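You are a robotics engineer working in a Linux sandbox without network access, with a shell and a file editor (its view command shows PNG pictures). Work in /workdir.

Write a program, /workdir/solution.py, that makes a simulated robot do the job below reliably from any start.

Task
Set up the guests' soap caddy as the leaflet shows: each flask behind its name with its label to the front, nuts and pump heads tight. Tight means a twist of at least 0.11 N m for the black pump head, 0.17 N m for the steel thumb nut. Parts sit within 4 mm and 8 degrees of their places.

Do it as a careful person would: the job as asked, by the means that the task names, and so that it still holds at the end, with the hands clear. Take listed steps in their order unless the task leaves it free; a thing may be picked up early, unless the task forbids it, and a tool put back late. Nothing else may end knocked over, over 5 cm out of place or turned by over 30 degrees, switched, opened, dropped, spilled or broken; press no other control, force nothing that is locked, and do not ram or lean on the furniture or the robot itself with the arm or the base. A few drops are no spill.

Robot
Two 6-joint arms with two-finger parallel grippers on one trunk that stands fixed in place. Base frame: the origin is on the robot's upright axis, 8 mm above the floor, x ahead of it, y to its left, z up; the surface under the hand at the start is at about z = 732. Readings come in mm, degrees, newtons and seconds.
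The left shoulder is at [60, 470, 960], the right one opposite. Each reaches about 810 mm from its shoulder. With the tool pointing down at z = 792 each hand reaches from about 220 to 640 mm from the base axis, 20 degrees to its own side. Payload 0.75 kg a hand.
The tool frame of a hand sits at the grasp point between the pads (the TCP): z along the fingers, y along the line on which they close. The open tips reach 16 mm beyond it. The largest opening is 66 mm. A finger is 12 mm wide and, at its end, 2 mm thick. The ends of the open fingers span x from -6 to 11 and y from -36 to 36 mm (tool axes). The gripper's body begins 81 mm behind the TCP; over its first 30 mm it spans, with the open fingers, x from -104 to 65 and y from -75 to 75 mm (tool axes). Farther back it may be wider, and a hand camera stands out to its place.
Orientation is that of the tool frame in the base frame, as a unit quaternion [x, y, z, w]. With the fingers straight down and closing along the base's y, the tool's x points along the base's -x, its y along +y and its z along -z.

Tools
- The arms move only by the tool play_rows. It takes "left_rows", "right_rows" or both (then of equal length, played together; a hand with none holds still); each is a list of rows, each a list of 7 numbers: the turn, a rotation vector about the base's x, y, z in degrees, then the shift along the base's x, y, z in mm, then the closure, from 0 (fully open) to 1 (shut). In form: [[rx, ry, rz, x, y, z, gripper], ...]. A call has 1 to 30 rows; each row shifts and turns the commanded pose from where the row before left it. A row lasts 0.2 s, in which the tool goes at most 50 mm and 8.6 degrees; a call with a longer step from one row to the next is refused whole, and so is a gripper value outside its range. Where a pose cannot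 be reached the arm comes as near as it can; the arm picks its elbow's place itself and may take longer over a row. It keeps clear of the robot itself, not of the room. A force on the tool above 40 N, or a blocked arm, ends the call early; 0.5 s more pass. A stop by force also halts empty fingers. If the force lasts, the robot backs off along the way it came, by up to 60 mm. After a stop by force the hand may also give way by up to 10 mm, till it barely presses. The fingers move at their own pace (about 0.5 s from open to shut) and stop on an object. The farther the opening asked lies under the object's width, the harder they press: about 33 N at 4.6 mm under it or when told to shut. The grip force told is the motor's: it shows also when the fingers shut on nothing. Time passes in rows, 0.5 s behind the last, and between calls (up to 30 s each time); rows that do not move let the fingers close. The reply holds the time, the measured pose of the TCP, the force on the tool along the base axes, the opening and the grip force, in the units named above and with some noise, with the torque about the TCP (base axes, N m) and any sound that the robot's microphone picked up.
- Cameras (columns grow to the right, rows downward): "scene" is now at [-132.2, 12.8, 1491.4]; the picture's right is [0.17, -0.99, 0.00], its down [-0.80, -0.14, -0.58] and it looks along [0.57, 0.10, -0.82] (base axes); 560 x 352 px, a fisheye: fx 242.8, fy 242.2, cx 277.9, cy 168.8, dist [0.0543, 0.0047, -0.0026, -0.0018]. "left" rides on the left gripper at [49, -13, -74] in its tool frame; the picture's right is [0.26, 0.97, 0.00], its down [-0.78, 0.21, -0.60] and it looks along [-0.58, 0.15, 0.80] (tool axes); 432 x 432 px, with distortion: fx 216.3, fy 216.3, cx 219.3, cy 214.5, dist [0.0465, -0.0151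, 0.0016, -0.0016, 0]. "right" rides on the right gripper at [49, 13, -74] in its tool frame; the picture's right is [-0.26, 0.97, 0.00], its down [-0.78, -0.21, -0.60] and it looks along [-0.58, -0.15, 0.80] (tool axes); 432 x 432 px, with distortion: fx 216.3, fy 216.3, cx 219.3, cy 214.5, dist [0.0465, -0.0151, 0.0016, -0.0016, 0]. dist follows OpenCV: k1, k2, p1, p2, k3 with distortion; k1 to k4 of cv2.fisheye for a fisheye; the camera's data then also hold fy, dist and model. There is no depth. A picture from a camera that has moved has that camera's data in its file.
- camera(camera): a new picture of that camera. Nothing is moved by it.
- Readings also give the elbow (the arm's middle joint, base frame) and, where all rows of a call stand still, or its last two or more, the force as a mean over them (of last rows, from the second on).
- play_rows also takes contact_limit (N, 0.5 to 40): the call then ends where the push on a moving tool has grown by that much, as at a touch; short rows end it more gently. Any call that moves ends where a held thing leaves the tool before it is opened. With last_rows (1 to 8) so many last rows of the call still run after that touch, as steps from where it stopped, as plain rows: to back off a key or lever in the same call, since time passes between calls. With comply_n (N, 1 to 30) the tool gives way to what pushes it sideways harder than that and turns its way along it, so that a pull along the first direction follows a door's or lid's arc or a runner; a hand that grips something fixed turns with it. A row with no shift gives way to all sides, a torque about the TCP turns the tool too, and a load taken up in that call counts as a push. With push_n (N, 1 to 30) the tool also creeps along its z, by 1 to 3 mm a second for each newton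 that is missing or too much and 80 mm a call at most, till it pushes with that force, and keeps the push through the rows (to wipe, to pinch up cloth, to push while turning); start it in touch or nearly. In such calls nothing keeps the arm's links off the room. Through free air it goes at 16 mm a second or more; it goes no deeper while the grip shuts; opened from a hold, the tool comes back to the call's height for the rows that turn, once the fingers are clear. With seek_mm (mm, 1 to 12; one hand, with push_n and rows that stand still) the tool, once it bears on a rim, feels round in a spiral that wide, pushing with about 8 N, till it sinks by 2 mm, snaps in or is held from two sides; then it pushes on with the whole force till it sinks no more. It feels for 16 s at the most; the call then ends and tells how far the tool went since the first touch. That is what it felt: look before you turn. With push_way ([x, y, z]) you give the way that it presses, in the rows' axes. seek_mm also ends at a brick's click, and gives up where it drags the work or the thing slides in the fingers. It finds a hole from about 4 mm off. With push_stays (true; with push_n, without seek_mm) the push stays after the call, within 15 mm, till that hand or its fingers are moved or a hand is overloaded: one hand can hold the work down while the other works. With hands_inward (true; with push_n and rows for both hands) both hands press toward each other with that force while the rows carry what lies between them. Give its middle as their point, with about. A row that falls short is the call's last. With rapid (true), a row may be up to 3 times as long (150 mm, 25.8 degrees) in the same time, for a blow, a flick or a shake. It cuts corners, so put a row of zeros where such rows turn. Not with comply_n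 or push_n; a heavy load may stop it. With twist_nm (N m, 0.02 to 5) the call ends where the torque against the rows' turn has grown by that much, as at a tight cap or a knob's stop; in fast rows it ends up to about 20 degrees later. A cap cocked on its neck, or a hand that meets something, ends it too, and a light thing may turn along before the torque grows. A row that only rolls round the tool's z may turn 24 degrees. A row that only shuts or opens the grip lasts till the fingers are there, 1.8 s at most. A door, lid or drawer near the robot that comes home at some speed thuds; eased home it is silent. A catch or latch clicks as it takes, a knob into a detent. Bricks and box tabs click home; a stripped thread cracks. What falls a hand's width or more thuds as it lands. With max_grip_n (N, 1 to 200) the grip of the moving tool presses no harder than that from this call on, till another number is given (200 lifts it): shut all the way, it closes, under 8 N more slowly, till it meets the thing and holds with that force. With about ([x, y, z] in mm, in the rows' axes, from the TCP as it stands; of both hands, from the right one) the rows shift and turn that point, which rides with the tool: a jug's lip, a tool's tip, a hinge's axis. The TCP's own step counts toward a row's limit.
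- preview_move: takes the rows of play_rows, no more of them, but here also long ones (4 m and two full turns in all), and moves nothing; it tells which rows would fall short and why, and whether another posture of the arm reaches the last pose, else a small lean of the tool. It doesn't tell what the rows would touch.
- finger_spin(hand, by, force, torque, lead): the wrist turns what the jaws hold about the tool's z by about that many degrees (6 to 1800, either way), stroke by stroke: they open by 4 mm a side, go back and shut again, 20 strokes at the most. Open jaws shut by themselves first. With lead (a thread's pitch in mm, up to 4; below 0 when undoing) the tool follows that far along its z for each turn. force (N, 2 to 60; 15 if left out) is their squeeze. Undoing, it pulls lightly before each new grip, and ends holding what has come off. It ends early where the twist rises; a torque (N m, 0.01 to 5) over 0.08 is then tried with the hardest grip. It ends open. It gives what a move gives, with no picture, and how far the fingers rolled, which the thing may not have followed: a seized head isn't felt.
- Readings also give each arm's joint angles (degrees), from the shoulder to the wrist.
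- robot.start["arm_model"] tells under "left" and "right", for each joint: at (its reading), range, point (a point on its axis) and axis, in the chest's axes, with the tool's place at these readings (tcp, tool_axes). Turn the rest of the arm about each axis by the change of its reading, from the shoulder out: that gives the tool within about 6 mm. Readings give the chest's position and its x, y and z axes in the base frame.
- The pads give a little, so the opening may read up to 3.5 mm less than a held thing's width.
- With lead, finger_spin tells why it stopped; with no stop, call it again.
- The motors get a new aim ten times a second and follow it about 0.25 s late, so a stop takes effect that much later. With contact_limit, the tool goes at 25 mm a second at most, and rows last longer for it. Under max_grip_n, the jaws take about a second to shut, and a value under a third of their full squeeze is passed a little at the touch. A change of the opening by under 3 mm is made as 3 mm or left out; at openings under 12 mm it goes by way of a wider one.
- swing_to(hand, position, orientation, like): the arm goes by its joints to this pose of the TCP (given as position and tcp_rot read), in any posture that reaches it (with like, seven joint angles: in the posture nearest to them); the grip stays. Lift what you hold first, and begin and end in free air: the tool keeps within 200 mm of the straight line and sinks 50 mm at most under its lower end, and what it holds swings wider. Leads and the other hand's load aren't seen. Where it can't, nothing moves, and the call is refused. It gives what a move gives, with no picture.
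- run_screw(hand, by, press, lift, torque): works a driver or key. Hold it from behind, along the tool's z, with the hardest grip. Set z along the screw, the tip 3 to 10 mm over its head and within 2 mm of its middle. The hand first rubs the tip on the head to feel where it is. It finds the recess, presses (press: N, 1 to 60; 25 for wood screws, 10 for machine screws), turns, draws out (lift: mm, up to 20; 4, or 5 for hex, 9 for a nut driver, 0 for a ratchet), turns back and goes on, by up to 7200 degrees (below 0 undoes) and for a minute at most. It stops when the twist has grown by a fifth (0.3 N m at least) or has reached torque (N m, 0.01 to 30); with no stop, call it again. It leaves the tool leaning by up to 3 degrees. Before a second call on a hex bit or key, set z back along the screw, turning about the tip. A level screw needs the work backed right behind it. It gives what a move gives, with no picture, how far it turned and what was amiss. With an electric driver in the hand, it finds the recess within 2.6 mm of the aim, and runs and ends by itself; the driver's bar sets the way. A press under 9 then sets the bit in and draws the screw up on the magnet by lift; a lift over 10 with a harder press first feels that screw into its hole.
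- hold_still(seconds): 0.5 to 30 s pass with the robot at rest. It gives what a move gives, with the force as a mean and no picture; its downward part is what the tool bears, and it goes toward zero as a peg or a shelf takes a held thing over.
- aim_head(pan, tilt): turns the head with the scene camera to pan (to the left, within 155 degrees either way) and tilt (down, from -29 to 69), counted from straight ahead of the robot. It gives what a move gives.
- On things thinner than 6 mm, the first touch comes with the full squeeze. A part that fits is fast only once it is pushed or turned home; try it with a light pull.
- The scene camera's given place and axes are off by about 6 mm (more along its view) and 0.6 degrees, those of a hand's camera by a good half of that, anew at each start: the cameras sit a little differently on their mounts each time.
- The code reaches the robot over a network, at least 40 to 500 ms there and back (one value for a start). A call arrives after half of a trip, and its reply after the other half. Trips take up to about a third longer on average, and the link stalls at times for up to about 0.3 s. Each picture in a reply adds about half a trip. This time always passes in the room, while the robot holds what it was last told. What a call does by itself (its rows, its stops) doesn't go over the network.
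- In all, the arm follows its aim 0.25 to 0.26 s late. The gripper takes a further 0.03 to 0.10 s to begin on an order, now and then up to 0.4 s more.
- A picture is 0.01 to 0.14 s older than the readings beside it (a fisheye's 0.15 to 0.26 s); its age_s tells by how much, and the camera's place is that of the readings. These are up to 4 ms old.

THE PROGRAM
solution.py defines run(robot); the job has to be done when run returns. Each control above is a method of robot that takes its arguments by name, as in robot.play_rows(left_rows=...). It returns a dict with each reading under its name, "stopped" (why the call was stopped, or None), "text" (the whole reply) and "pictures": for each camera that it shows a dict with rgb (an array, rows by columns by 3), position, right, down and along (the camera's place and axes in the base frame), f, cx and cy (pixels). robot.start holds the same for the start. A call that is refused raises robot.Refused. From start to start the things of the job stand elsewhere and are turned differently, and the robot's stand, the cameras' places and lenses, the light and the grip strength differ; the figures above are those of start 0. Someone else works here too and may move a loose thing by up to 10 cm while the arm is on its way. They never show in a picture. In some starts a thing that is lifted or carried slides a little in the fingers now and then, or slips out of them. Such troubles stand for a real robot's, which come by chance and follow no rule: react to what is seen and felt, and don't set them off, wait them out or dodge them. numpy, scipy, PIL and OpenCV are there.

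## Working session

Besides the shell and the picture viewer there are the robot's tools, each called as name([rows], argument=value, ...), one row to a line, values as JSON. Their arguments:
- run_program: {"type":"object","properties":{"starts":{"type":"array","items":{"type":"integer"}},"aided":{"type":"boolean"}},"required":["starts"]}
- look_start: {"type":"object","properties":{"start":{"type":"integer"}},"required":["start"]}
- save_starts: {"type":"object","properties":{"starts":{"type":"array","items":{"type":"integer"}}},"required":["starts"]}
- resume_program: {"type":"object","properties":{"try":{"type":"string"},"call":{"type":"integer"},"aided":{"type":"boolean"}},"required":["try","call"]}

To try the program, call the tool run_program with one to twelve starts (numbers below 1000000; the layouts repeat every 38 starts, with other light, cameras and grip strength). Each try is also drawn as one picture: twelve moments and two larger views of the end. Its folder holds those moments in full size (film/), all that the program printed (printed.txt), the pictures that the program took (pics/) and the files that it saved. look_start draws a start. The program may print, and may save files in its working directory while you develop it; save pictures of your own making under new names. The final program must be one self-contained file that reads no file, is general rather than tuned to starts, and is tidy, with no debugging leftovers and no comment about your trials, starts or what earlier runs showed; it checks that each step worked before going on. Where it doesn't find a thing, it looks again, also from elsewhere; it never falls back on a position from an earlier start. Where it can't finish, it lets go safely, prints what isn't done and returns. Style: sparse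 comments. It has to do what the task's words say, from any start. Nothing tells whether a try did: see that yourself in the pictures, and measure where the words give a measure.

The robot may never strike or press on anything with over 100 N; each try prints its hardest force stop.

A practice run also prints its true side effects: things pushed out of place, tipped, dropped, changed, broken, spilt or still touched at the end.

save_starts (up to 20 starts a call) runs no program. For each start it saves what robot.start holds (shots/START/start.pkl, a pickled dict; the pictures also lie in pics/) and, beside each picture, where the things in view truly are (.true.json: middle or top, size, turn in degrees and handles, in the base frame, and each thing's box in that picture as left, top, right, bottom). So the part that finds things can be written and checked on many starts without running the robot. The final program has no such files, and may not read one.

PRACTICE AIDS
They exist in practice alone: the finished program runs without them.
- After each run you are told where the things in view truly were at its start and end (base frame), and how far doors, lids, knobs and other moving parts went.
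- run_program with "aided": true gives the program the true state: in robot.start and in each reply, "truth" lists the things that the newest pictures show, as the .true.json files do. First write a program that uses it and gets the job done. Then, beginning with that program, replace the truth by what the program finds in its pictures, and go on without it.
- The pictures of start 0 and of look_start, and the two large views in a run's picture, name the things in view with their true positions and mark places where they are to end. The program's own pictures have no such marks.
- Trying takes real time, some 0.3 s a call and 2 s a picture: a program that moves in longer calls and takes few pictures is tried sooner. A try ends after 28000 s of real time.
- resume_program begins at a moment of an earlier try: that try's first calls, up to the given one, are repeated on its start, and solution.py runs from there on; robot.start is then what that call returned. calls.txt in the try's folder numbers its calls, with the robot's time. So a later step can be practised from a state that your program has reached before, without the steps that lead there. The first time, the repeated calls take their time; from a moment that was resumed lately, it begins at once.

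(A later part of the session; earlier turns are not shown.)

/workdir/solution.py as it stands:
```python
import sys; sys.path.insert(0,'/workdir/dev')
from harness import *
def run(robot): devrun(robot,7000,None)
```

run_program(starts=[380,381,382,383,384,386], aided=true)

```text
start 380: the program ran to its end; ended at 1231 s after 689 calls; force stops 7, the hardest at 44 N; side effects: none; picture: runs/041_start380/film.png
truly, at the start (base frame, mm): black bottle caddy middle [545.0, -6.0, 804.0], turned 71.0 degrees; steel drip dish middle [381.0, 387.0, 738.0], turned 140.0 degrees; teal shampoo flask middle [495.0, 306.0, 802.0], turned 75.0 degrees; pink conditioner flask middle [522.0, 392.0, 802.0], turned 15.0 degrees; orange shower gel flask middle [496.0, 178.0, 802.0], turned -94.0 degrees; silver lock plate middle [365.0, 10.0, 748.0], turned -116.0 degrees; steel thumb nut middle [313.0, -194.0, 739.0], turned -121.0 degrees; steel thumb nut middle [336.0, -274.0, 739.0], turned -95.0 degrees; black pump head middle [503.0, -253.0, 820.0], turned -114.0 degrees; black pump head middle [478.0, -309.0, 820.0], turned -114.0 degrees; black pump head middle [453.0, -366.0, 820.0], turned -114.0 degrees; grey plate rest middle [365.0, 10.0, 738.0], turned -116.0 degrees; grey drying stand middle [484.0, -312.0, 788.0], turned -114.0 degrees
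truly, at the end (base frame, mm): black bottle caddy middle [521.0, 43.0, 804.0], turned 94.0 degrees; steel drip dish middle [552.0, 44.0, 748.0], turned -86.0 degrees; teal shampoo flask middle [500.0, -20.0, 812.0], turned 94.0 degrees; pink conditioner flask middle [497.0, 41.0, 812.0], turned 94.0 degrees; orange shower gel flask middle [493.0, 104.0, 812.0], turned 94.0 degrees; silver lock plate middle [496.0, 42.0, 865.0], turned -87.0 degrees; steel thumb nut middle [336.0, -274.0, 739.0], turned -95.0 degrees; black pump head middle [503.0, -253.0, 820.0], turned -114.0 degrees; black pump head middle [478.0, -309.0, 820.0], turned -114.0 degrees; black pump head middle [453.0, -366.0, 820.0], turned -114.0 degrees; grey drying stand middle [484.0, -312.0, 788.0], turned -114.0 degrees
201 orange flask: the orange flask does not go into its place
430 !! [447] play_rows stopped in row 1 (right hand): the force on the tool passed its limit a
430 right thumb nut: no grip takes the second nut to its place
494 right thumb nut: the second nut has not taken its thread
536 !! [538] play_rows stopped in row 6 (left hand): the force on the tool passed its limit at
536 !! [544] play_rows stopped in row 5 (left hand): the force on the tool passed its limit at
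536 left thumb nut: stopped in row 5 (left hand): the force on the tool passed its limit at 40
544 !! [552] play_rows stopped in row 3 (left hand): the force on the tool passed its limit at
544 left thumb nut: stopped in row 3 (left hand): the force on the tool passed its limit at 40
552 !! [560] play_rows stopped in row 3 (left hand): the force on the tool passed its limit at
552 left thumb nut: stopped in row 3 (left hand): the force on the tool passed its limit at 40
560 !! [568] play_rows stopped in row 3 (left hand): the force on the tool passed its limit at
560 right thumb nut: stopped in row 3 (left hand): the force on the tool passed its limit at 4
568 !! [575] play_rows stopped in row 21 (left hand): the force on the tool passed its limit a
568 left thumb nut: stopped in row 21 (left hand): the force on the tool passed its limit at 4
575 !! [582] play_rows stopped in row 5 (left hand): the held thing left the tool; the command
575 right thumb nut: stopped in row 5 (left hand): the held thing left the tool; the commanded
609 left thumb nut: the nut or its place is not to be seen
634 left thumb nut: the nut or its place is not to be seen
659 right thumb nut: the nut or its place is not to be seen
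684 right thumb nut: the nut or its place is not to be seen
684 Not done: left thumb nut, right thumb nut, pump head on the teal flask, pump head on the p
pecks 14 moves 10 cpu 325 di te pi or lo nu[-191.3  181.4 -137. ]/0 pu[-232.    20.4  -24. ]/152 pu[-286.1   49.2  -24. ]/152 pu[-341.3   78.1  -24. ]/152

start 381: the program ran to its end; ended at 737 s after 436 calls; force stops 10, the hardest at 44 N; side effects: caddy nut is still touched; picture: runs/041_start381/film.png
truly, at the start (base frame, mm): black bottle caddy middle [388.0, -112.0, 807.0], turned -101.0 degrees; steel drip dish middle [308.0, 226.0, 741.0], turned -57.0 degrees; teal shampoo flask middle [434.0, 266.0, 805.0], turned 44.0 degrees; pink conditioner flask middle [381.0, 361.0, 805.0], turned -102.0 degrees; orange shower gel flask middle [450.0, 102.0, 805.0], turned 33.0 degrees; silver lock plate middle [221.0, -102.0, 751.0], turned -68.0 degrees; steel thumb nut middle [363.0, -293.0, 742.0], turned -73.0 degrees; steel thumb nut middle [361.0, -434.0, 742.0], turned 162.0 degrees; black pump head middle [534.0, -221.0, 823.0], turned -102.0 degrees; black pump head middle [520.0, -282.0, 823.0], turned -102.0 degrees; black pump head middle [507.0, -343.0, 823.0], turned -102.0 degrees; grey plate rest middle [221.0, -102.0, 741.0], turned -68.0 degrees; soap caddy leaflet middle [675.0, 52.0, 867.0], turned -112.0 degrees; grey drying stand middle [527.0, -283.0, 791.0], turned -102.0 degrees
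truly, at the end (base frame, mm): black bottle caddy middle [367.0, -111.0, 833.0], turned -79.0 degrees; steel drip dish middle [336.0, -105.0, 778.0], turned 101.0 degrees; teal shampoo flask middle [381.0, -50.0, 855.0], turned -80.0 degrees; pink conditioner flask middle [393.0, -108.0, 841.0], turned -79.0 degrees; orange shower gel flask middle [404.0, -168.0, 826.0], turned -79.0 degrees; silver lock plate middle [395.0, -121.0, 892.0], turned 100.0 degrees; steel thumb nut middle [375.0, -17.0, 935.0], turned -179.0 degrees; black pump head middle [534.0, -221.0, 823.0], turned -102.0 degrees; black pump head middle [520.0, -282.0, 823.0], turned -102.0 degrees; black pump head middle [507.0, -343.0, 823.0], turned -102.0 degrees; grey plate rest middle [212.0, -98.0, 741.0], turned -72.0 degrees; soap caddy leaflet middle [675.0, 52.0, 867.0], turned -112.0 degrees; grey drying stand middle [527.0, -283.0, 791.0], turned -102.0 degrees
32 !! [85] play_rows stopped in row 6 (left hand): the force on the tool passed its limit at 
32 drip dish: the dish does not sit right
249 !! [258] play_rows None ["right hand out of reach, approached as far as the arm can: row 1
294 left thumb nut: the second nut has not taken its thread
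334 !! [337] play_rows stopped in row 8 (right hand): the force on the tool passed its limit a
334 !! [343] play_rows stopped in row 5 (right hand): the force on the tool passed its limit a
334 right thumb nut: stopped in row 5 (right hand): the force on the tool passed its limit at 
343 !! [351] play_rows stopped in row 2 (right hand): the force on the tool passed its limit a
343 left thumb nut: stopped in row 2 (right hand): the force on the tool passed its limit at 4
351 !! [356] play_rows stopped in row 3 (right hand): the force on the tool passed its limit a
351 !! [359] play_rows stopped in row 8 (right hand): the force on the tool passed its limit a
351 right thumb nut: stopped in row 8 (right hand): the force on the tool passed its limit at 
359 !! [368] play_rows stopped in row 5 (right hand): the force on the tool passed its limit a
359 left thumb nut: stopped in row 5 (right hand): the force on the tool passed its limit at 4
368 !! [377] play_rows stopped in row 4 (right hand): the force on the tool passed its limit a
368 right thumb nut: stopped in row 4 (right hand): the force on the tool passed its limit at 
377 left thumb nut: no place to set the second nut down
384 right thumb nut: no place to set the second nut down
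391 left thumb nut: no place to set the second nut down
397 right thumb nut: no place to set the second nut down
403 !! [411] play_rows stopped in row 5 (right hand): the force on the tool passed its limit a
403 left thumb nut: stopped in row 5 (right hand): the force on the tool passed its limit at 4
411 !! [420] play_rows stopped in row 6 (right hand): the force on the tool passed its limit a
411 right thumb nut: stopped in row 6 (right hand): the force on the tool passed its limit at 
411 Not done: left thumb nut, right thumb nut, pump head on the teal flask, pump head on the p
pecks 7 moves 6 cpu 105 di[-11.8   1.8   1. ]/0 te[ 4.8  0.1 14. ]/-1 pi or[  1.    0.2 -15. ]/0 lo[15.2  0.3 -2. ]/-1 nu[21.3  0.5 30. ]/0 pu[ 77.8 124.7 -50. ]/-23 pu[135.1  99.3 -50. ]/-23 pu[192.5  74.9 -50. ]/-23

start 382: the program ran to its end; ended at 1813 s after 939 calls; force stops 0; side effects: none; picture: runs/041_start382/film.png
truly, at the start (base frame, mm): black bottle caddy middle [434.0, 149.0, 813.0], turned -91.0 degrees; steel drip dish middle [269.0, 597.0, 747.0], turned -8.0 degrees; teal shampoo flask middle [480.0, 420.0, 811.0], turned -55.0 degrees; pink conditioner flask middle [346.0, 472.0, 811.0], turned -54.0 degrees; orange shower gel flask middle [341.0, 323.0, 811.0], turned -94.0 degrees; silver lock plate middle [258.0, 136.0, 757.0], turned -101.0 degrees; steel thumb nut middle [355.0, -84.0, 747.0], turned -107.0 degrees; steel thumb nut middle [474.0, -65.0, 747.0], turned -51.0 degrees; black pump head middle [595.0, -36.0, 829.0], turned -102.0 degrees; black pump head middle [582.0, -96.0, 829.0], turned -102.0 degrees; black pump head middle [569.0, -157.0, 829.0], turned -102.0 degrees; grey plate rest middle [258.0, 136.0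, 747.0], turned -101.0 degrees; grey drying stand middle [589.0, -98.0, 797.0], turned -102.0 degrees
truly, at the end (base frame, mm): black bottle caddy middle [436.0, 151.0, 813.0], turned -102.0 degrees; steel drip dish middle [407.0, 157.0, 757.0], turned 78.0 degrees; teal shampoo flask middle [473.0, 206.0, 821.0], turned -102.0 degrees; pink conditioner flask middle [460.0, 146.0, 821.0], turned -101.0 degrees; orange shower gel flask middle [448.0, 84.0, 821.0], turned -102.0 degrees; silver lock plate middle [461.0, 146.0, 874.0], turned 78.0 degrees; black pump head middle [595.0, -36.0, 829.0], turned -102.0 degrees; black pump head middle [582.0, -96.0, 829.0], turned -102.0 degrees; black pump head middle [569.0, -157.0, 829.0], turned -102.0 degrees; grey plate rest middle [258.0, 136.0, 747.0], turned -101.0 degrees
32 drip dish: the dish or its place is not to be seen
205 teal flask: the teal flask does not go into its place
273 teal flask: the teal flask does not go into its place
402 left thumb nut: the grip missed the second nut
568 !! [576] play_rows stopped in row 6 (left hand): the held thing left the tool; the command
568 left thumb nut: stopped in row 6 (left hand): the held thing left the tool; the commanded 
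604 right thumb nut: the first nut is not where it was
633 !! [822] play_rows stopped in row 18 (left hand): the held thing left the tool; the comman
633 right thumb nut: stopped in row 18 (left hand): the held thing left the tool; the commande
850 !! [858] play_rows stopped in row 25 (left hand): the held thing left the tool; the comman
850 left thumb nut: stopped in row 25 (left hand): the held thing left the tool; the commanded
886 !! [906] play_rows stopped in row 30 (left hand): the held thing left the tool; the comman
886 left thumb nut: stopped in row 30 (left hand): the held thing left the tool; the commanded
934 !! CRASH Traceback (most recent call last):
934 Not done: left thumb nut, right thumb nut, pump head on the teal flask, pump head on the p
pecks 12 moves 11 cpu 135 di te pi or lo pu[ 87.9 176.2 -24. ]/0 pu[149.2 175.9 -24. ]/0 pu[211.6 175.9 -24. ]/0

start 383: the program ran to its end; ended at 1573 s after 644 calls; force stops 0; side effects: none; picture: runs/041_start383/film.png
truly, at the start (base frame, mm): black bottle caddy middle [442.0, 123.0, 810.0], turned -62.0 degrees; steel drip dish middle [265.0, 388.0, 744.0], turned 99.0 degrees; teal shampoo flask middle [399.0, 403.0, 808.0], turned -112.0 degrees; pink conditioner flask middle [326.0, 531.0, 808.0], turned -143.0 degrees; orange shower gel flask middle [355.0, 314.0, 808.0], turned -83.0 degrees; silver lock plate middle [261.0, 100.0, 754.0], turned -74.0 degrees; steel thumb nut middle [324.0, -74.0, 745.0], turned -45.0 degrees; steel thumb nut middle [417.0, -57.0, 745.0], turned -82.0 degrees; black pump head middle [562.0, -105.0, 826.0], turned -82.0 degrees; black pump head middle [570.0, -166.0, 826.0], turned -82.0 degrees; black pump head middle [579.0, -227.0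, 826.0], turned -82.0 degrees; grey drying stand middle [577.0, -165.0, 794.0], turned -82.0 degrees; grey plate rest middle [261.0, 100.0, 744.0], turned -74.0 degrees; soap caddy leaflet middle [642.0, 302.0, 870.0], turned -84.0 degrees
truly, at the end (base frame, mm): black bottle caddy middle [464.0, 113.0, 810.0], turned -69.0 degrees; steel drip dish middle [436.0, 102.0, 754.0], turned -69.0 degrees; teal shampoo flask middle [466.0, 181.0, 818.0], turned -69.0 degrees; pink conditioner flask middle [487.0, 122.0, 818.0], turned -69.0 degrees; orange shower gel flask middle [510.0, 65.0, 818.0], turned -70.0 degrees; silver lock plate middle [489.0, 121.0, 871.0], turned 111.0 degrees; steel thumb nut middle [324.0, -74.0, 745.0], turned -45.0 degrees; black pump head middle [562.0, -105.0, 826.0], turned -82.0 degrees; black pump head middle [570.0, -166.0, 826.0], turned -82.0 degrees; black pump head middle [579.0, -227.0, 826.0], turned -82.0 degrees
242 left thumb nut: the second nut has not taken its thread
282 !! [283] play_rows stopped in row 3 (left hand): the held thing left the tool; the command
311 left thumb nut: the grip missed the second nut
414 right thumb nut: the nut or its place is not to be seen
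439 right thumb nut: the nut or its place is not to be seen
464 left thumb nut: the nut or its place is not to be seen
489 left thumb nut: the nut or its place is not to be seen
514 right thumb nut: the nut or its place is not to be seen
539 right thumb nut: the nut or its place is not to be seen
564 left thumb nut: the nut or its place is not to be seen
589 left thumb nut: the nut or its place is not to be seen
614 right thumb nut: the nut or its place is not to be seen
639 right thumb nut: the nut or its place is not to be seen
639 Not done: left thumb nut, right thumb nut, pump head on the teal flask, pump head on the p
pecks 6 moves 6 cpu 403 di te pi or lo nu[  12.4 -223.  -137. ]/0 pu[176.6  -4.9 -24. ]/-13 pu[236.5 -19.3 -24. ]/-13 pu[296.6 -32.7 -24. ]/-13

start 384: the program ran to its end; ended at 1762 s after 820 calls; force stops 0; side effects: none; picture: runs/041_start384/film.png
truly, at the start (base frame, mm): black bottle caddy middle [415.0, 8.0, 822.0], turned -74.0 degrees; steel drip dish middle [337.0, 338.0, 756.0], turned -99.0 degrees; teal shampoo flask middle [514.0, 197.0, 820.0], turned -97.0 degrees; pink conditioner flask middle [452.0, 298.0, 820.0], turned 95.0 degrees; orange shower gel flask middle [424.0, 204.0, 820.0], turned 28.0 degrees; silver lock plate middle [251.0, 21.0, 766.0], turned -104.0 degrees; steel thumb nut middle [304.0, -217.0, 757.0], turned -136.0 degrees; steel thumb nut middle [413.0, -330.0, 757.0], turned -102.0 degrees; black pump head middle [546.0, -212.0, 838.0], turned -115.0 degrees; black pump head middle [520.0, -268.0, 838.0], turned -115.0 degrees; black pump head middle [494.0, -324.0, 838.0], turned -115.0 degrees; grey drying stand middle [526.0, -271.0, 806.0], turned -115.0 degrees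; grey plate rest middle [251.0, 21.0, 756.0], turned -104.0 degrees; notebook middle [740.0, -324.0, 756.0], turned -7.0 degrees
truly, at the end (base frame, mm): black bottle caddy middle [411.0, -6.0, 822.0], turned -81.0 degrees; steel drip dish middle [380.0, -11.0, 766.0], turned -82.0 degrees; teal shampoo flask middle [426.0, 59.0, 830.0], turned -81.0 degrees; pink conditioner flask middle [436.0, -3.0, 830.0], turned -82.0 degrees; orange shower gel flask middle [445.0, -63.0, 830.0], turned -81.0 degrees; silver lock plate middle [437.0, -1.0, 883.0], turned -81.0 degrees; steel thumb nut middle [419.0, 109.0, 894.0], turned 171.0 degrees; black pump head middle [546.0, -212.0, 838.0], turned -115.0 degrees; black pump head middle [520.0, -268.0, 838.0], turned -115.0 degrees; black pump head middle [494.0, -324.0, 838.0], turned -115.0 degrees; grey drying stand middle [526.0, -271.0, 806.0], turned -115.0 degrees
254 !! [294] play_rows stopped in row 4 (right hand): the held thing left the tool; the comman
254 left thumb nut: the second nut has not taken its thread
322 !! [414] play_rows stopped in row 29 (left hand): the held thing left the tool; the comman
322 left thumb nut: stopped in row 29 (left hand): the held thing left the tool; the commanded
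443 right thumb nut: the first nut does not go into its place
514 right thumb nut: the first nut has not taken its thread
539 !! [542] play_rows stopped in row 6 (right hand): the held thing left the tool; the comman
539 left thumb nut: the first nut is not in the hand as it was
577 !! [702] play_rows stopped in row 16 (right hand): the held thing left the tool; the comma
577 right thumb nut: stopped in row 16 (right hand): the held thing left the tool; the command
730 left thumb nut: the second nut does not get tight
815 !! CRASH Traceback (most recent call last):
815 Not done: left thumb nut, right thumb nut, pump head on the teal flask, pump head on the p
pecks 8 moves 8 cpu 111 di te pi or lo nu pu[162.6  82.9 -24. ]/-34 pu[213.8  48.4 -24. ]/-34 pu[265.1  14.  -24. ]/-34

start 386: the program ran to its end; ended at 751 s after 416 calls; force stops 6, the hardest at 54 N; side effects: none; picture: runs/041_start386/film.png
truly, at the start (base frame, mm): black bottle caddy middle [459.0, -42.0, 822.0], turned -86.0 degrees; steel drip dish middle [274.0, 228.0, 756.0], turned 81.0 degrees; teal shampoo flask middle [571.0, 275.0, 820.0], turned -102.0 degrees; pink conditioner flask middle [429.0, 322.0, 820.0], turned 54.0 degrees; orange shower gel flask middle [538.0, 150.0, 820.0], turned -75.0 degrees; silver lock plate middle [269.0, -27.0, 766.0], turned -117.0 degrees; steel thumb nut middle [278.0, -186.0, 756.0], turned -107.0 degrees; steel thumb nut middle [345.0, -320.0, 756.0], turned -129.0 degrees; black pump head middle [443.0, -293.0, 838.0], turned -71.0 degrees; black pump head middle [463.0, -352.0, 838.0], turned -71.0 degrees; black pump head middle [482.0, -438.0, 769.0], turned -100.0 degrees; grey drying stand middle [470.0,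 -350.0, 806.0], turned -71.0 degrees; grey plate rest middle [269.0, -27.0, 756.0], turned -117.0 degrees
truly, at the end (base frame, mm): black bottle caddy middle [412.0, 132.0, 822.0], turned -48.0 degrees; steel drip dish middle [390.0, 112.0, 766.0], turned -48.0 degrees; teal shampoo flask middle [389.0, 196.0, 830.0], turned -47.0 degrees; pink conditioner flask middle [431.0, 150.0, 830.0], turned -48.0 degrees; orange shower gel flask middle [473.0, 104.0, 830.0], turned -48.0 degrees; silver lock plate middle [430.0, 150.0, 883.0], turned 132.0 degrees; steel thumb nut middle [356.0, 233.0, 899.0], turned -139.0 degrees; steel thumb nut middle [345.0, -320.0, 756.0], turned -129.0 degrees; black pump head middle [443.0, -293.0, 838.0], turned -71.0 degrees; black pump head middle [463.0, -352.0, 838.0], turned -71.0 degrees; black pump head middle [482.0, -438.0, 769.0], turned -100.0 degrees; grey drying stand middle [470.0, -350.0, 806.0], turned -71.0 degrees
270 left thumb nut: the first nut has not taken its thread
305 !! [313] play_rows stopped in row 4 (left hand): the arm was blocked; the commanded pose i
305 right thumb nut: stopped in row 4 (left hand): the arm was blocked; the commanded pose is 
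313 !! [321] play_rows stopped in row 3 (left hand): the arm was blocked; the commanded pose i
313 left thumb nut: stopped in row 3 (left hand): the arm was blocked; the commanded pose is n
321 !! [329] play_rows stopped in row 2 (left hand): the force on the tool passed its limit at
321 right thumb nut: stopped in row 2 (left hand): the force on the tool passed its limit at 4
329 !! [337] play_rows stopped in row 3 (left hand): the force on the tool passed its limit at
329 left thumb nut: stopped in row 3 (left hand): the force on the tool passed its limit at 40
337 !! [345] play_rows stopped in row 3 (left hand): the force on the tool passed its limit at
337 right thumb nut: stopped in row 3 (left hand): the force on the tool passed its limit at 4
345 !! [352] play_rows stopped in row 12 (left hand): the force on the tool passed its limit a
345 left thumb nut: stopped in row 12 (left hand): the force on the tool passed its limit at 5
352 !! [360] play_rows stopped in row 5 (left hand): the arm was blocked; the commanded pose i
352 right thumb nut: stopped in row 5 (left hand): the arm was blocked; the commanded pose is 
360 !! [368] play_rows stopped in row 5 (left hand): the force on the tool passed its limit at
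360 left thumb nut: stopped in row 5 (left hand): the force on the tool passed its limit at 40
368 !! [376] play_rows stopped in row 5 (left hand): the arm was blocked; the commanded pose i
368 right thumb nut: stopped in row 5 (left hand): the arm was blocked; the commanded pose is 
376 !! [384] play_rows stopped in row 5 (left hand): the force on the tool passed its limit at
376 left thumb nut: stopped in row 5 (left hand): the force on the tool passed its limit at 40
411 right thumb nut: the nut or its place is not to be seen
411 Not done: left thumb nut, right thumb nut, pump head on the teal flask, pump head on the p
pecks 7 moves 6 cpu 158 di te pi or lo nu[-0.5  0.7  5. ]/0 nu[ 179.1 -377.5 -138. ]/0 pu[ 274.6 -279.6  -24. ]/-23 pu[ 331.8 -304.2  -24. ]/-23 pu[ 408.4 -347.6  -93. ]/-52
```

```bash
cd /workdir; ls; ls runs | tail -12; wc -l src/*.py dev/*.py; cat dev/p.sh; cat dev/mkdev.sh
```

```text
dev
pics
runs
shots
solution.py
src
src_old1
src_old2
src_old3
src_old4
start0
039_start380
039_start384
039_start386
039_start397
039_start413
040_start380
041_start380
041_start381
041_start382
041_start383
041_start384
041_start386
   141 src/10_geometry.py
    98 src/20_solids.py
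    99 src/25_parts.py
   189 src/30_pictures.py
   137 src/40_world.py
   118 src/45_room.py
   212 src/47_plans.py
   113 src/48_search.py
   285 src/50_arms.py
   149 src/60_finder.py
   245 src/70_skills.py
   168 src/80_job.py
    26 dev/ba0.py
     6 dev/build.py
    41 dev/core.py
   128 dev/core_old.py
     9 dev/ed.py
    19 dev/fr.py
    18 dev/g_all.py
    23 dev/g_caddy.py
    17 dev/g_caddy2.py
    63 dev/g_finger.py
    21 dev/g_lines.py
    13 dev/g_mount.py
     8 dev/g_nut.py
    24 dev/g_parts.py
    82 dev/harness.py
    27 dev/lay.py
   103 dev/lib0.py
    21 dev/mont.py
    40 dev/shapes.py
     9 dev/show.py
    14 dev/sv.py
    30 dev/sv2.py
    11 dev/t1.py
     9 dev/t2.py
    33 dev/t3.py
    17 dev/t4.py
    12 dev/t5.py
     7 dev/t6.py
    21 dev/t7.py
    25 dev/t8.py
    19 dev/t9.py
    28 dev/t_det.py
    27 dev/t_find.py
    16 dev/t_inn.py
    18 dev/t_lab.py
     8 dev/t_ly.py
    12 dev/t_p.py
    25 dev/t_plan.py
    20 dev/t_pp.py
    26 dev/t_pp2.py
    16 dev/t_pv.py
    10 dev/t_pv2.py
     7 dev/t_rng.py
     9 dev/tab.py
    11 dev/variants.py
    40 dev/x_nut.py
    19 dev/zoom.py
  3142 total
#!/bin/bash
# p.sh RUN [grep-pattern] [width] [keep errors]
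f=$(ls -d /workdir/runs/$1* | tail -1)/log.txt
if [ -n "$4" ]; then cat $f; else sed -E 's/ e\[[^]]*\]//g' $f; fi | sed -E 's/\| stand [^|]*//; s/\.0([],])/\1/g; s/  +/ /g; s/\[ /[/g' | grep -v ' plain$' | grep -E "${2:-.}" | cut -c1-${3:-170}
#!/bin/bash
# mkdev.sh [resume-tuple]
cat > /workdir/solution.py <<EOT
import sys; sys.path.insert(0,'/workdir/dev')
from harness import *
def run(robot): devrun(robot,${2:-7000},${1:-None})
EOT
```

```bash
cd /workdir; cat src/70_skills.py
```

```text
# ---------------------------------------------------------------- handling the parts

class Worker(Finder):
    def __init__(self, robot):
        super().__init__(robot)
        self.grips, self.turned = {}, {}

    def held(self, name):
        """The grip in which a part is held now, if any."""
        hand = self.world.parent.get(name)
        return self.grips[hand]._replace(tool=inverse(self.world.local[name])) if hand in HANDS else None

    def has_hold(self, hand):
        return self.arms[hand].opening > self.grips[hand].handling.width / 2

    def watch(self, hand, name, points):
        """Brings a free hand's camera to where it sees most of the points. Tells whether it could."""
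        views = ranked(self.vantages(hand, points, name))
        if views:
            self.arms[hand].open_to(FULL_OPENING)
            self.travel(hand, views[0][2])
        return bool(views)

    def see(self, camera, name, *others):
        """Takes a picture and fits the thing. Tells whether it is where it was thought; None if it is out of view."""
        world, before = self.world, self.world.local[name]
        marks = [k for k in dict.fromkeys(("plate" if self.turned else "caddy", "stand", *others)) if k in world.local]
        matches = self.look(camera, [k for k in marks if k != name] + [name])[1]
        if sum((matches[k].score - 0.25) * matches[k].length for k in others) < -20:
            raise Setback(f"the {others[-1]} is not where it was")
        if name in FLASKS and norm(step_between(before, world.local[name])[:3]) > 60:
            raise Setback(f"the label of the {name} is on another side")
        return fits(name, matches[name])

    def close_on(self, name, grip):
        arm = self.arms[grip.hand]
        arm.settle(self.world.pose(name) @ grip.tool, PAD, within=1, tries=5)
        arm.open_to(0)
        self.grips[grip.hand] = grip
        if abs(arm.opening - grip.handling.width) > 4 or not self.has_hold(grip.hand):
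            raise Setback(f"the grip missed the {name}")

    def grasp(self, name, grip, stages=(APPROACH - 10, 20, 0)):
        """Closes in on a part along the fingers, with a look before each stage."""
        world, arm = self.world, self.arms[grip.hand]
        arm.open_to(grip.handling.opening)
        self.travel(grip.hand, backed(world.pose(name) @ grip.tool, APPROACH))
        for distance in stages:
            world.loosen(name, (0, 0, 0.5, 1, 1, 0))
            if not self.see(grip.hand, name):
                raise Setback(f"the {name} is not where it was")
            arm.settle(backed(world.pose(name) @ grip.tool, distance), PAD, within=2, tries=3)
        if distance:
            arm.follow([backed(world.pose(name) @ grip.tool, distance * k / 3) for k in (2, 1, 0)], pace=10)
        self.close_on(name, grip)

    def withdraw(self, hand):
        """Opens the jaws and draws them back along the fingers, or upward where there is more room."""
        arm, opening, room = self.arms[hand], self.grips[hand].handling.opening, Room(self.world)
        arm.open_to(opening)
        ways = [[within_reach(hand, away(arm.tool, APPROACH * k / 4)) for k in (1, 2, 3, 4)] for away in (backed, raised)]
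        along, upward = (sum(room.crowding(bulk_for(opening), tool) for tool in way) for way in ways)
        arm.follow(ways[int(upward + 1 < along)], pace=15)

    def take(self, name, hand, local):
        self.world.place(name, local, np.zeros(6), hand)
        self.world.loosen(name, (1.5, 2, 1.5, 1, 0.3, 1.5))

    def pick(self, name, grip, aside):
        world, arm, holder = self.world, self.arms[grip.hand], self.world.parent[name]
        self.grasp(name, grip)
        self.handled.add(name)
        miss = apply(inverse(arm.tool) @ world.pose(name) @ grip.tool, PAD) - PAD
        self.take(name, grip.hand, shift(miss * vec(1, 0, 1)) @ inverse(grip.tool))
        start, lift = arm.tool, lift_from(holder, name)
        if holder in FLASKS or name in NUTS and holder == "caddy":
            self.swing(name, grip.hand, -3, -9, touching=True, pace=3)
        if aside[2, 3]:
            arm.follow([shift(aside[:3, 3] * (k, k, 1)) @ start for k in np.linspace(0, 1, 6)], pace=6)
        stopped = arm.follow([raised(aside @ start, lift * k / 6) for k in range(1, 7)], pace=12)
        if stopped or not self.see(grip.hand, name):
            raise Setback(f"the {name} did not come along")

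    def carrying(self, name, holder, local, height=0.0):
        """The tool pose that has a held part at a height over a place, and the part's foot in the tool's frame."""
        grip = self.world.local[name]
        return raised(self.world.pose(holder) @ local @ inverse(grip), height), grip[:3, 3]

    def check_load(self, name, cameras, around=()):
        self.world.loosen(name, (0.2, 0.7, 0.2, 0.4, 0.05, 0.6))
        seen = [self.see(camera, name, *around) for camera in cameras]
        if not self.has_hold(cameras[0]) or False in seen and True not in seen:
            raise Setback(f"the {name} is not in the hand as it was")

    def hover(self, name, holder, local, heights, cameras, around=()):
        """Brings a held part down over a place in stages, with looks in between."""
        arm = self.arms[cameras[0]]
        self.check_load(name, cameras, around)
        for height in heights:
            above = -arm.miss(*self.carrying(name, holder, local))[5]
            if above > height + 30:
                arm.follow([self.carrying(name, holder, local, k)[0] for k in np.linspace(above, height, 7)[1:]], pace=15)
            arm.settle(*self.carrying(name, holder, local, np.clip(above, height - 5, height)), within=1.5)
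            self.check_load(name, cameras, around)

    def put(self, name, hand, holder, local):
        arm = self.arms[hand]
        self.travel(hand, self.carrying(name, holder, local, lift_from(holder, name))[0])
        if holder not in ("table", "rest"):
            return self.insert(name, hand, holder, local)
        self.hover(name, holder, local, [14], [hand])
        arm.lower(*self.carrying(name, holder, local), entry=0, until=-4)
        self.trace("lowered", name, holder, local)
        if -arm.miss(*self.carrying(name, holder, local))[5] > 8:
            raise Setback(f"something is under the {name}")

    def insert(self, name, hand, holder, local):
        """Lowers a part into a seat. Where it catches, it is lifted and tried again a little to one side."""
        world, arm, cameras = self.world, self.arms[hand], [hand]
        lift, entry, inside = HANDLING[kind(name)][3:]
        around = [k for k in world.children("caddy") if k != "dish"] + ["caddy"]
        rim = apply(world.pose(holder) @ local, CORNERS[name][::2] * vec(0.7, 0.7, 0))
        if name not in PUMPS and self.watch(other(hand), name, np.r_[rim + UP * (entry + 4), rim + UP * (lift + 9)]):
            cameras.append(other(hand))
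        self.hover(name, holder, local, [lift - 8, 30, entry + 9] if name in PUMPS else [entry + 13, entry + 9], cameras, around)
        for k in range(10):
            aside = apply(spin(137.5 * k), (np.sqrt(k) * (2 if name in FLASKS else 1.1), 0, 0))
            aim = shift(aside) @ local @ spin(0.4 * wrap(k, 3))
            entered = arm.lower(*self.carrying(name, holder, aim), entry, inside)
            self.trace("lowered", name, holder, local)
            arm.follow([self.carrying(name, holder, aim, -3 if entered else entry + 13)[0]], pace=6, touching=entered)
            self.check_load(name, cameras, around)
            if entered:
                break
        self.trace("down", name, holder, local)
        if not entered or np.any(np.abs(step_between(local, world.pose(name, holder))) > (5, 5, 8, 5, 5, 4.5)):
            raise Setback(f"the {name} does not go into its place")

    def leave_on(self, holder, name):
        self.world.attach(name, holder)
        self.world.loosen(name, (1, 1, 1.5, 1.5, 1.5, 1.5))
        if holder != "table":
            self.world.loosen(holder, (0, 0, 0.3, 0.7, 0.7, 0))

    def let_go(self, name, holder):
        hand = self.world.parent[name]
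        self.arms[hand].relax()
        self.leave_on(holder, name)
        self.withdraw(hand)

    def bring(self, name, seats):
        """Sets a part into one of its seats, changing grips on the way if need be, and keeps hold of it."""
        for _ in range(4):
            planner = Planner(self.world, name, self.held(name))
            move = planner.best(seats)
            if not move.grip:
                raise Setback(f"no grip takes the {name} to its place")
            self.planned(name, move)
            self.park(other(move.grip.hand))
            if not self.held(name):
                self.pick(name, move.grip, planner.direct(planner.exits, [(0, move.grip)]).aside)
            self.put(name, move.grip.hand, move.holder, move.local)
            if move.final:
                return
            self.let_go(name, move.holder)
            self.see(move.grip.hand, name)
        raise Setback(f"the {name} does not get to its place")

    def swing(self, name, hand, angle, sink=0.0, **options):
        """Turns a hand clockwise about a part's axis. Gives how far it went and why it stopped."""
        arm, axis = self.arms[hand], self.world.pose(name)[:3, 3]
        start = arm.tool
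        path = [shift(axis - UP * sink * share) @ spin(-angle * share) @ shift(-axis) @ start
                for share in np.linspace(0, 1, int(abs(angle) / 7.6) + 2)[1:]]
        stopped = arm.follow(path, **options)
        return wrap(yaw_of(start @ inverse(arm.tool)) - angle / 2) + angle / 2, stopped

    def stroke(self, name, grip, angle, firmly):
        """Turns a gripped part along its thread. Tells whether its twist stopped the hand."""
        world, thread = self.world, THREADS[kind(name)]
        turned, stopped = self.swing(name, grip.hand, angle, 0.5 + thread.pitch * angle / 360, touching=True,
                                     pace=5 if firmly else 30, twist_nm=thread.firm if firmly else thread.snug)
        self.turned[name] += turned
        self.stroked(name, grip, angle, firmly, turned, stopped)
        height = thread.start - thread.pitch * min(self.turned[name], thread.angle) / 360
        x = min(POSTS, key=lambda x: abs(x - world.local[name][0, 3]))
        yaw = yaw_of(world.local[name]) - turned * (name in PUMPS and not firmly)
        doubt = (0.2, 0.2, 0.1 if name in NUTS else 9 if stopped or firmly else 3, 0.5, 0.5, 0.4)
        world.place(name, shift((x, ROW, height) if name in NUTS else height * UP) @ spin(yaw), doubt, world.parent[name])
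        if name in PUMPS:
            world.loosen(world.parent[name], (0.1, 0.1, 0.5, 0.3, 0.3, 0))
        world.loosen("caddy", (0, 0, 0.2, 0.5, 0.5, 0))
        if stopped and "torque" not in stopped:
            raise Setback(stopped)
        return bool(stopped)

    def is_fast(self, name, hand):
        """Tries a part with a light pull before it is first let go; if it comes along, it stays in the hand."""
        local, rise = self.world.pose(name, hand), self.arms[hand].tug()
        self.tried("rise", rise)
        if rise > 6.5:
            del self.turned[name]
            self.take(name, hand, local)
        return rise <= 6.5

    def screw(self, name, grip=None):
        """Runs a part down its thread and tightens it. It may be in a grip already."""
        world, thread = self.world, THREADS[kind(name)]
        options = [option for option in ways_to_hold(name) if 0 <= option[1].lean < 55]
        angle = best_stroke(world, name, [(0, grip)])[1] if grip else 0
        snug, firm, tries = False, 0, 0
        for count in range(80):
            if angle > 5:
                stopped = self.stroke(name, grip, min(angle, 18) if snug else angle, snug)
                seated = self.turned[name] > 0.9 * thread.angle
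                firm, tries = firm + (snug and stopped), tries + snug
                snug = stopped and seated
                if count == 0 and name in NUTS and not self.is_fast(name, grip.hand):
                    raise Setback(f"the {name} has not taken its thread")
            if firm == 2 or tries == 4 or self.turned[name] > 1.35 * thread.angle:
                break
            before = grip
            grip, angle = best_stroke(world, name, [(cost + 0.7 * bool(before and before.hand != k.hand), k) for cost, k in options])
            if angle < 10:
                raise Setback(f"no grip turns the {name}")
            if name in NUTS and before and before[:3] == grip[:3]:
                self.turn_back(name, grip, angle, count % 3 == 0 or snug)
                continue
            if before:
                self.withdraw(before.hand)
            self.park(other(grip.hand))
            self.grasp(name, grip, [APPROACH])
        self.withdraw(grip.hand)
        if firm < 2 and tries < 4:
            raise Setback(f"the {name} does not get tight")

    def turn_back(self, name, grip, angle, look):
        """Opens the jaws and takes them round a nut to where their stroke starts."""
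        world, arm = self.world, self.arms[grip.hand]
        arm.open_to(grip.handling.opening)
        gone = wrap(yaw_of(world.pose(name) @ grip.tool @ inverse(arm.tool)) - angle / 2) + angle / 2
        arm.follow([world.pose(name) @ spin(-k) @ grip.tool for k in np.linspace(gone, 0, int(abs(gone) / 7.6) + 2)[1:]])
        if look and self.see(grip.hand, "plate", name) is False:
            raise Setback("the plate is not where it was")
        self.close_on(name, grip)
```

```bash
cd /workdir; cat src/50_arms.py
```

```text
# ---------------------------------------------------------------- moving an arm

class Setback(Exception):
    """A step did not work and has to be tried anew."""


def lead_for(hand, joints, way):
    """How far each joint's command has to lead it, against friction and weight, to move it this way."""
    frames = arm_frames(hand, joints)
    load = (frames[4][:2, 3] + frames[6][:2, 3]) / 2
    friction = vec(0.13, 0.47 + 0.00165 * norm(load - frames[0][:2, 3]), 0.3, 0.15, 0.22, 0.1)
    return friction * (np.sign(way) - vec(0, 1, 1, 0, 0, 0))


class Arm:
    def __init__(self, rig, hand):
        self.rig, self.world, self.hand = rig, rig.world, hand
        self.lead, self.closure = lead_for(hand, self.joints, 0), 0.0

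    @property
    def tool(self):
        return self.world.pose(self.hand)

    @property
    def opening(self):
        return self.rig.readings[self.hand + "_grip_width"]

    @property
    def joints(self):
        return joints_for(self.hand, self.world.reading[self.hand])

    def play(self, steps, **options):
        rows = [[*map(float, step), self.closure] for step in steps]
        for first in range(0, len(rows), 30):
            stopped = self.rig.call("play_rows", **{self.hand + "_rows": rows[first:first + 30]}, **options)
            if stopped:
                self.lead = np.zeros(6)
                return stopped
        return None

    def open_to(self, opening, **options):
        self.closure = float(np.clip(1 - opening / FULL_OPENING, 0, 1))
        self.play(np.zeros((3, 6)), **options)

    def drive(self, targets, pace=30.0, care=0.9, touching=False, **options):
        """Moves through joint angles, leading each joint by its friction. Tells why it stopped early."""
        joints, lead, steps = self.joints, self.lead, []

        def advance(start, change, stride):
            step = step_between(*[arm_frames(self.hand, k)[-1] for k in (start, start + change)])
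            count = int(max(norm(step[3:]) / stride, norm(step[:3]) / min(8, stride / 2))) + 1
            steps.extend([step / count] * count)

        for target in targets:
            if target[2] < min(JOINT_LOW[2] - 12, joints[2]):
                raise Setback(f"the {self.hand} hand cannot reach so far")
            change = wrap(target - joints)
            slack = (lead_for(self.hand, target, change) - lead) * care * (np.abs(change) > 0.02)
            early = slack * (np.abs(slack).max() > 0.45)
            if early.any():
                advance(joints + lead, early, 35)
            advance(joints + lead + early, change + slack - early, pace)
            joints, lead = joints + change, lead + slack
        stopped = self.play(steps + [np.zeros(6)] * 2, **options)
        if not stopped:
            short = wrap(joints - self.joints)
            self.lead = lead + short
            if not touching:
                moved = ((change - short) * np.sign(change) > 0.05) & (np.abs(change) > 0.02)
                low, high, moving = (lead_for(self.hand, joints, way) for way in (-1, 1, change))
                self.lead = np.where(moved, moving, np.clip(self.lead, low, high))
        return stopped

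    def follow(self, path, **options):
        return self.drive([self.world.joints_at(self.hand, tool) for tool in path], **options)

    def miss(self, goal, point):
        """The turn that is missing to the goal, and the shift of a point in the tool's frame."""
        return np.r_[step_between(self.tool, goal)[:3], apply(goal, point) - apply(self.tool, point)]

    def trim(self, goal, point, sink=0.0, **options):
        """A fine move of a point toward the upright through its goal. The shoulder, which sticks most, only ever sinks."""
        weights, joints, step = vec(0.5, 0.5, 2, 3, 3, 0.1 + bool(sink)), self.joints, self.miss(goal, point)
        gain = np.linalg.solve(twists(apply(self.tool, point)), joint_twists(arm_frames(self.hand, joints)))
        solver = np.linalg.pinv(gain * vec(1, bool(sink), 0, 1, 1, 1) * weights[:, None], 1e-4) * weights
        return self.drive([joints + solver @ np.r_[0.85 * step[:5], -sink]], care=0.8, **options)

    def lower(self, goal, point, entry, until):
        """Sinks a point toward its goal in short steps, each aimed anew. Tells whether it got low enough."""
        heights, waits = [-self.miss(goal, point)[5]], 0
        while len(heights) < 25 and heights[-1] > until:
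            steps = 3 if heights[-1] < entry + 4 else 7
            if len(heights) > steps and heights[-1 - steps] - heights[-1] < 2:
                self.lead[1] += 0.3 * steps
                break
            aiming = waits < 3 and entry + 1.5 < heights[-1] < entry + 7 and norm(self.miss(goal, point)[2:5]) > 0.9
            stopped = self.trim(goal, point, 0 if aiming else 2.7)
            if stopped:
                raise Setback(stopped)
            waits += aiming
            heights += [] if aiming else [-self.miss(goal, point)[5]]
            self.rig.tried("step", self.miss(goal, point))
        return heights[-1] <= until

    def tug(self):
        """Pulls upward with a few newtons and lets off again. Tells how far the hand rose."""
        start, joints = self.tool, self.joints
        self.follow([raised(start, 13)], care=1, touching=True)
        rise = self.tool[2, 3] - start[2, 3]
        if rise < 6.5:
            self.drive([joints + vec(0, 0.05, 0, 0, 0, 0)], touching=True)
        return rise

    def relax(self):
        """Stops pressing."""
        joints = self.joints
        lead = np.clip(self.lead, lead_for(self.hand, joints, -1), lead_for(self.hand, joints, 1))
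        lead = (lead + lead_for(self.hand, joints, 0)) / 2
        step, self.lead = step_between(*[arm_frames(self.hand, joints + k)[-1] for k in (self.lead, lead)]), lead
        self.play([step / 3] * 3)

    def settle(self, goal, point, within, tries=4):
        """Brings a point of the tool's frame over its place at the goal."""
        for _ in range(tries):
            miss = self.miss(goal, point)
            if norm(miss[3:]) > 3 or norm(miss[:2]) > 1.2:
                stopped = self.follow([goal], care=0.85)
            elif norm(miss[2:5]) > within:
                stopped = self.trim(goal, point)
            else:
                return
            if stopped:
                raise Setback(stopped)


GOOD_FIT = 0.38


def support(match):
    return (match.score - GOOD_FIT) * match.length ** 0.5


def fits(name, match):
    """Whether a match shows the thing; None if it is out of view. A nut's lower edges fade into its shadow."""
    return bool(match.score > GOOD_FIT - 0.08 * (name in NUTS)) if match.length > 20 else None


def park_pose(hand):
    return shift(270, 410 * SIDE[hand], 1090) @ DOWNWARD


def other(hand):
    return HANDS[hand == "left"]


class Rig:
    """The robot, its latest readings and what is known of the world."""

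    def __init__(self, robot):
        self.robot, self.world, self.readings = robot, World(), {}
        self.note(robot.start)
        self.arms = {hand: Arm(self, hand) for hand in HANDS}

    def note(self, readings):
        self.readings = readings
        for hand in HANDS:
            turned = Rotation.from_quat(readings[hand + "_tcp_rot"]).as_rotvec(degrees=True)
            self.world.read(hand, shift(readings[hand + "_position"]) @ turn(turned))

    def call(self, control, **arguments):
        self.note(getattr(self.robot, control)(**arguments))
        return self.readings["stopped"]

    def snap(self, camera):
        return Picture(camera, self.robot.camera(camera=camera)["pictures"][camera], self.readings)

    def load(self, hand):
        return next(iter(self.world.children(hand)), None)

    def travel(self, hand, goal):
        world, arm, partner, load = self.world, self.arms[hand], self.arms[other(hand)], self.load(hand)
        if norm(step_between(arm.tool, goal)) < 12:
            return
        room = Room(world, [load], [arm_points(partner.hand, partner.tool, partner.opening)])
        bulk = Bulk(arm.opening, apply(world.local[load], CORNERS[load]) if load else None)
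        way = route(world, room, bulk, hand, goal)
        if way is None:
            raise Setback(f"no clear way for the {hand} hand")
        stopped = arm.drive(way, pace=25 if load else 35)
        if stopped:
            raise Setback(stopped)

    def park(self, *hands):
        for hand in hands:
            if norm(step_between(self.arms[hand].tool, park_pose(hand))) > 40:
                self.travel(hand, park_pose(hand))

    def vantages(self, hand, points, subject=None):
        """Poses of a free hand from which its camera sees the points, with costs and directions of view."""
        world, partner, middle = self.world, self.arms[other(hand)], np.mean(points, axis=0)
        room = Room(world, more=[arm_points(partner.hand, raised(partner.tool, k), FULL_OPENING) for k in (0, -50)])
        bulk, bodies = bulk_for(FULL_OPENING), self.bodies(hand, subject)[bool(subject):]
        for turned, lean, distance in itertools.product(range(-120, 121, 20), (0, 20, 35, 50, 62), (130, 170, 220, 280, 360)):
            bearing = heading(middle - SHOULDER[hand]) + turned
            tool = shift(middle) @ spin(bearing) @ turn(0, -lean, 0) @ DOWNWARD @ shift(0.2 * distance - 32, 0, -distance)
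            cost = world.strain(hand, tool)
            if cost < 1.5 and room.gaps(bulk, tool).min() > 30 and abs(backed(tool, HAND_LENGTH)[1, 3]) < 640:
                eye = apply(tool, CAMERA_MOUNT[hand][:3, 3])
                hidden = cast(bodies, eye, unit(points - eye))[0] < norm(points - eye, axis=1) - 10
                cost += 4 * hidden.mean() + distance / 120 + abs(lean - 45) / 50 + (turned / 90) ** 2
                yield cost, hand, tool, unit(middle - eye)

    def bodies(self, camera, first=None):
        names = sorted(self.world.things(), key=lambda name: name != first)
        bodies = [(SHAPES[name], self.world.pose(name)) for name in names] + [(PLATFORM, np.eye(4))]
        for hand, arm in self.arms.items():
            if hand != camera:
                frames = arm_frames(hand, joints_for(hand, arm.tool))
                bodies += finger_bodies(arm.tool, arm.opening) + [(HAND, arm.tool), (LINK, frames[1]), (LINK, frames[2])]
        return bodies

    def picture(self, camera):
        picture = self.snap(camera)
        if camera in HANDS:
            self.align(picture)
            picture.cover(finger_bodies(self.world.pose(camera), self.arms[camera].opening), 3)
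        else:
            self.world.place("scene camera", picture.pose, (0.6, 0.6, 0.6, 5, 5, 8))
        return picture

    def align(self, picture):
        if picture.camera in HANDS:
            self.world.read(picture.camera, picture.given_pose @ inverse(CAMERA_MOUNT[picture.camera]))
        picture.pose = self.world.pose(picture.camera + " camera")

    def recalled(self, pictures):
        """Goes through earlier pictures, with the arms in the filter put where they were for each."""
        latest = self.readings
        for picture in pictures:
            self.note(picture.readings)
            self.align(picture)
            yield picture
        self.note(latest)

    def gauge_camera(self, hand):
        """Finds a hand camera's place on its mount from the fingers in its picture."""
        world, name = self.world, hand + " camera"
        picture = self.snap(hand)
        picture.pose, tool = world.pose(name), world.pose(hand)
        match = Match(picture, finger_bodies(tool, self.arms[hand].opening), tool, world.doubt(hand, name, tool), 2)
        if match.score > 0.3:
            world.correct(world.relative_gain(hand, name, tool), match.information, match.evidence)
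        return match.score > 0.3

    def match(self, picture, name):
        camera, pose = picture.camera + " camera", self.world.pose(name)
        picture.pose = self.world.pose(camera)
        return Match(picture, self.bodies(picture.camera, name), pose, self.world.doubt(name, camera, pose))

    def accept(self, picture, name, match):
        camera = picture.camera + " camera"
        gain = self.world.relative_gain(name, camera, self.world.pose(name))
        self.world.correct(gain, match.information, match.evidence)
        picture.pose = self.world.pose(camera)

    def fit(self, picture, name, lenient=True):
        """Corrects a thing's pose by the picture, allowing for a slip or a nudge if it fits badly."""
        world, match = self.world, self.match(picture, name)
        if lenient and match.length > 20 and match.score < 0.6 and world.parent[name] in ("table", "rest", *HANDS):
            covariance = world.covariance.copy()
            world.loosen(name, (2, 9, 2, 5, 0.3, 6) if world.parent[name] in HANDS else (0, 0, 4, 7, 7, 0))
            second = self.match(picture, name)
            if second.score > max(match.score + 0.15, 0.45) and second.length > 0.7 * match.length:
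                match = second
            else:
                world.covariance = covariance
        if fits(name, match):
            self.accept(picture, name, match)
            if name in FLASKS:
                world.note_label(name, label_signs(picture, self.bodies(picture.camera, name), name))
        return match

    def look(self, camera, names):
        picture = self.picture(camera)
        return picture, {name: self.fit(picture, name) for name in names}
```

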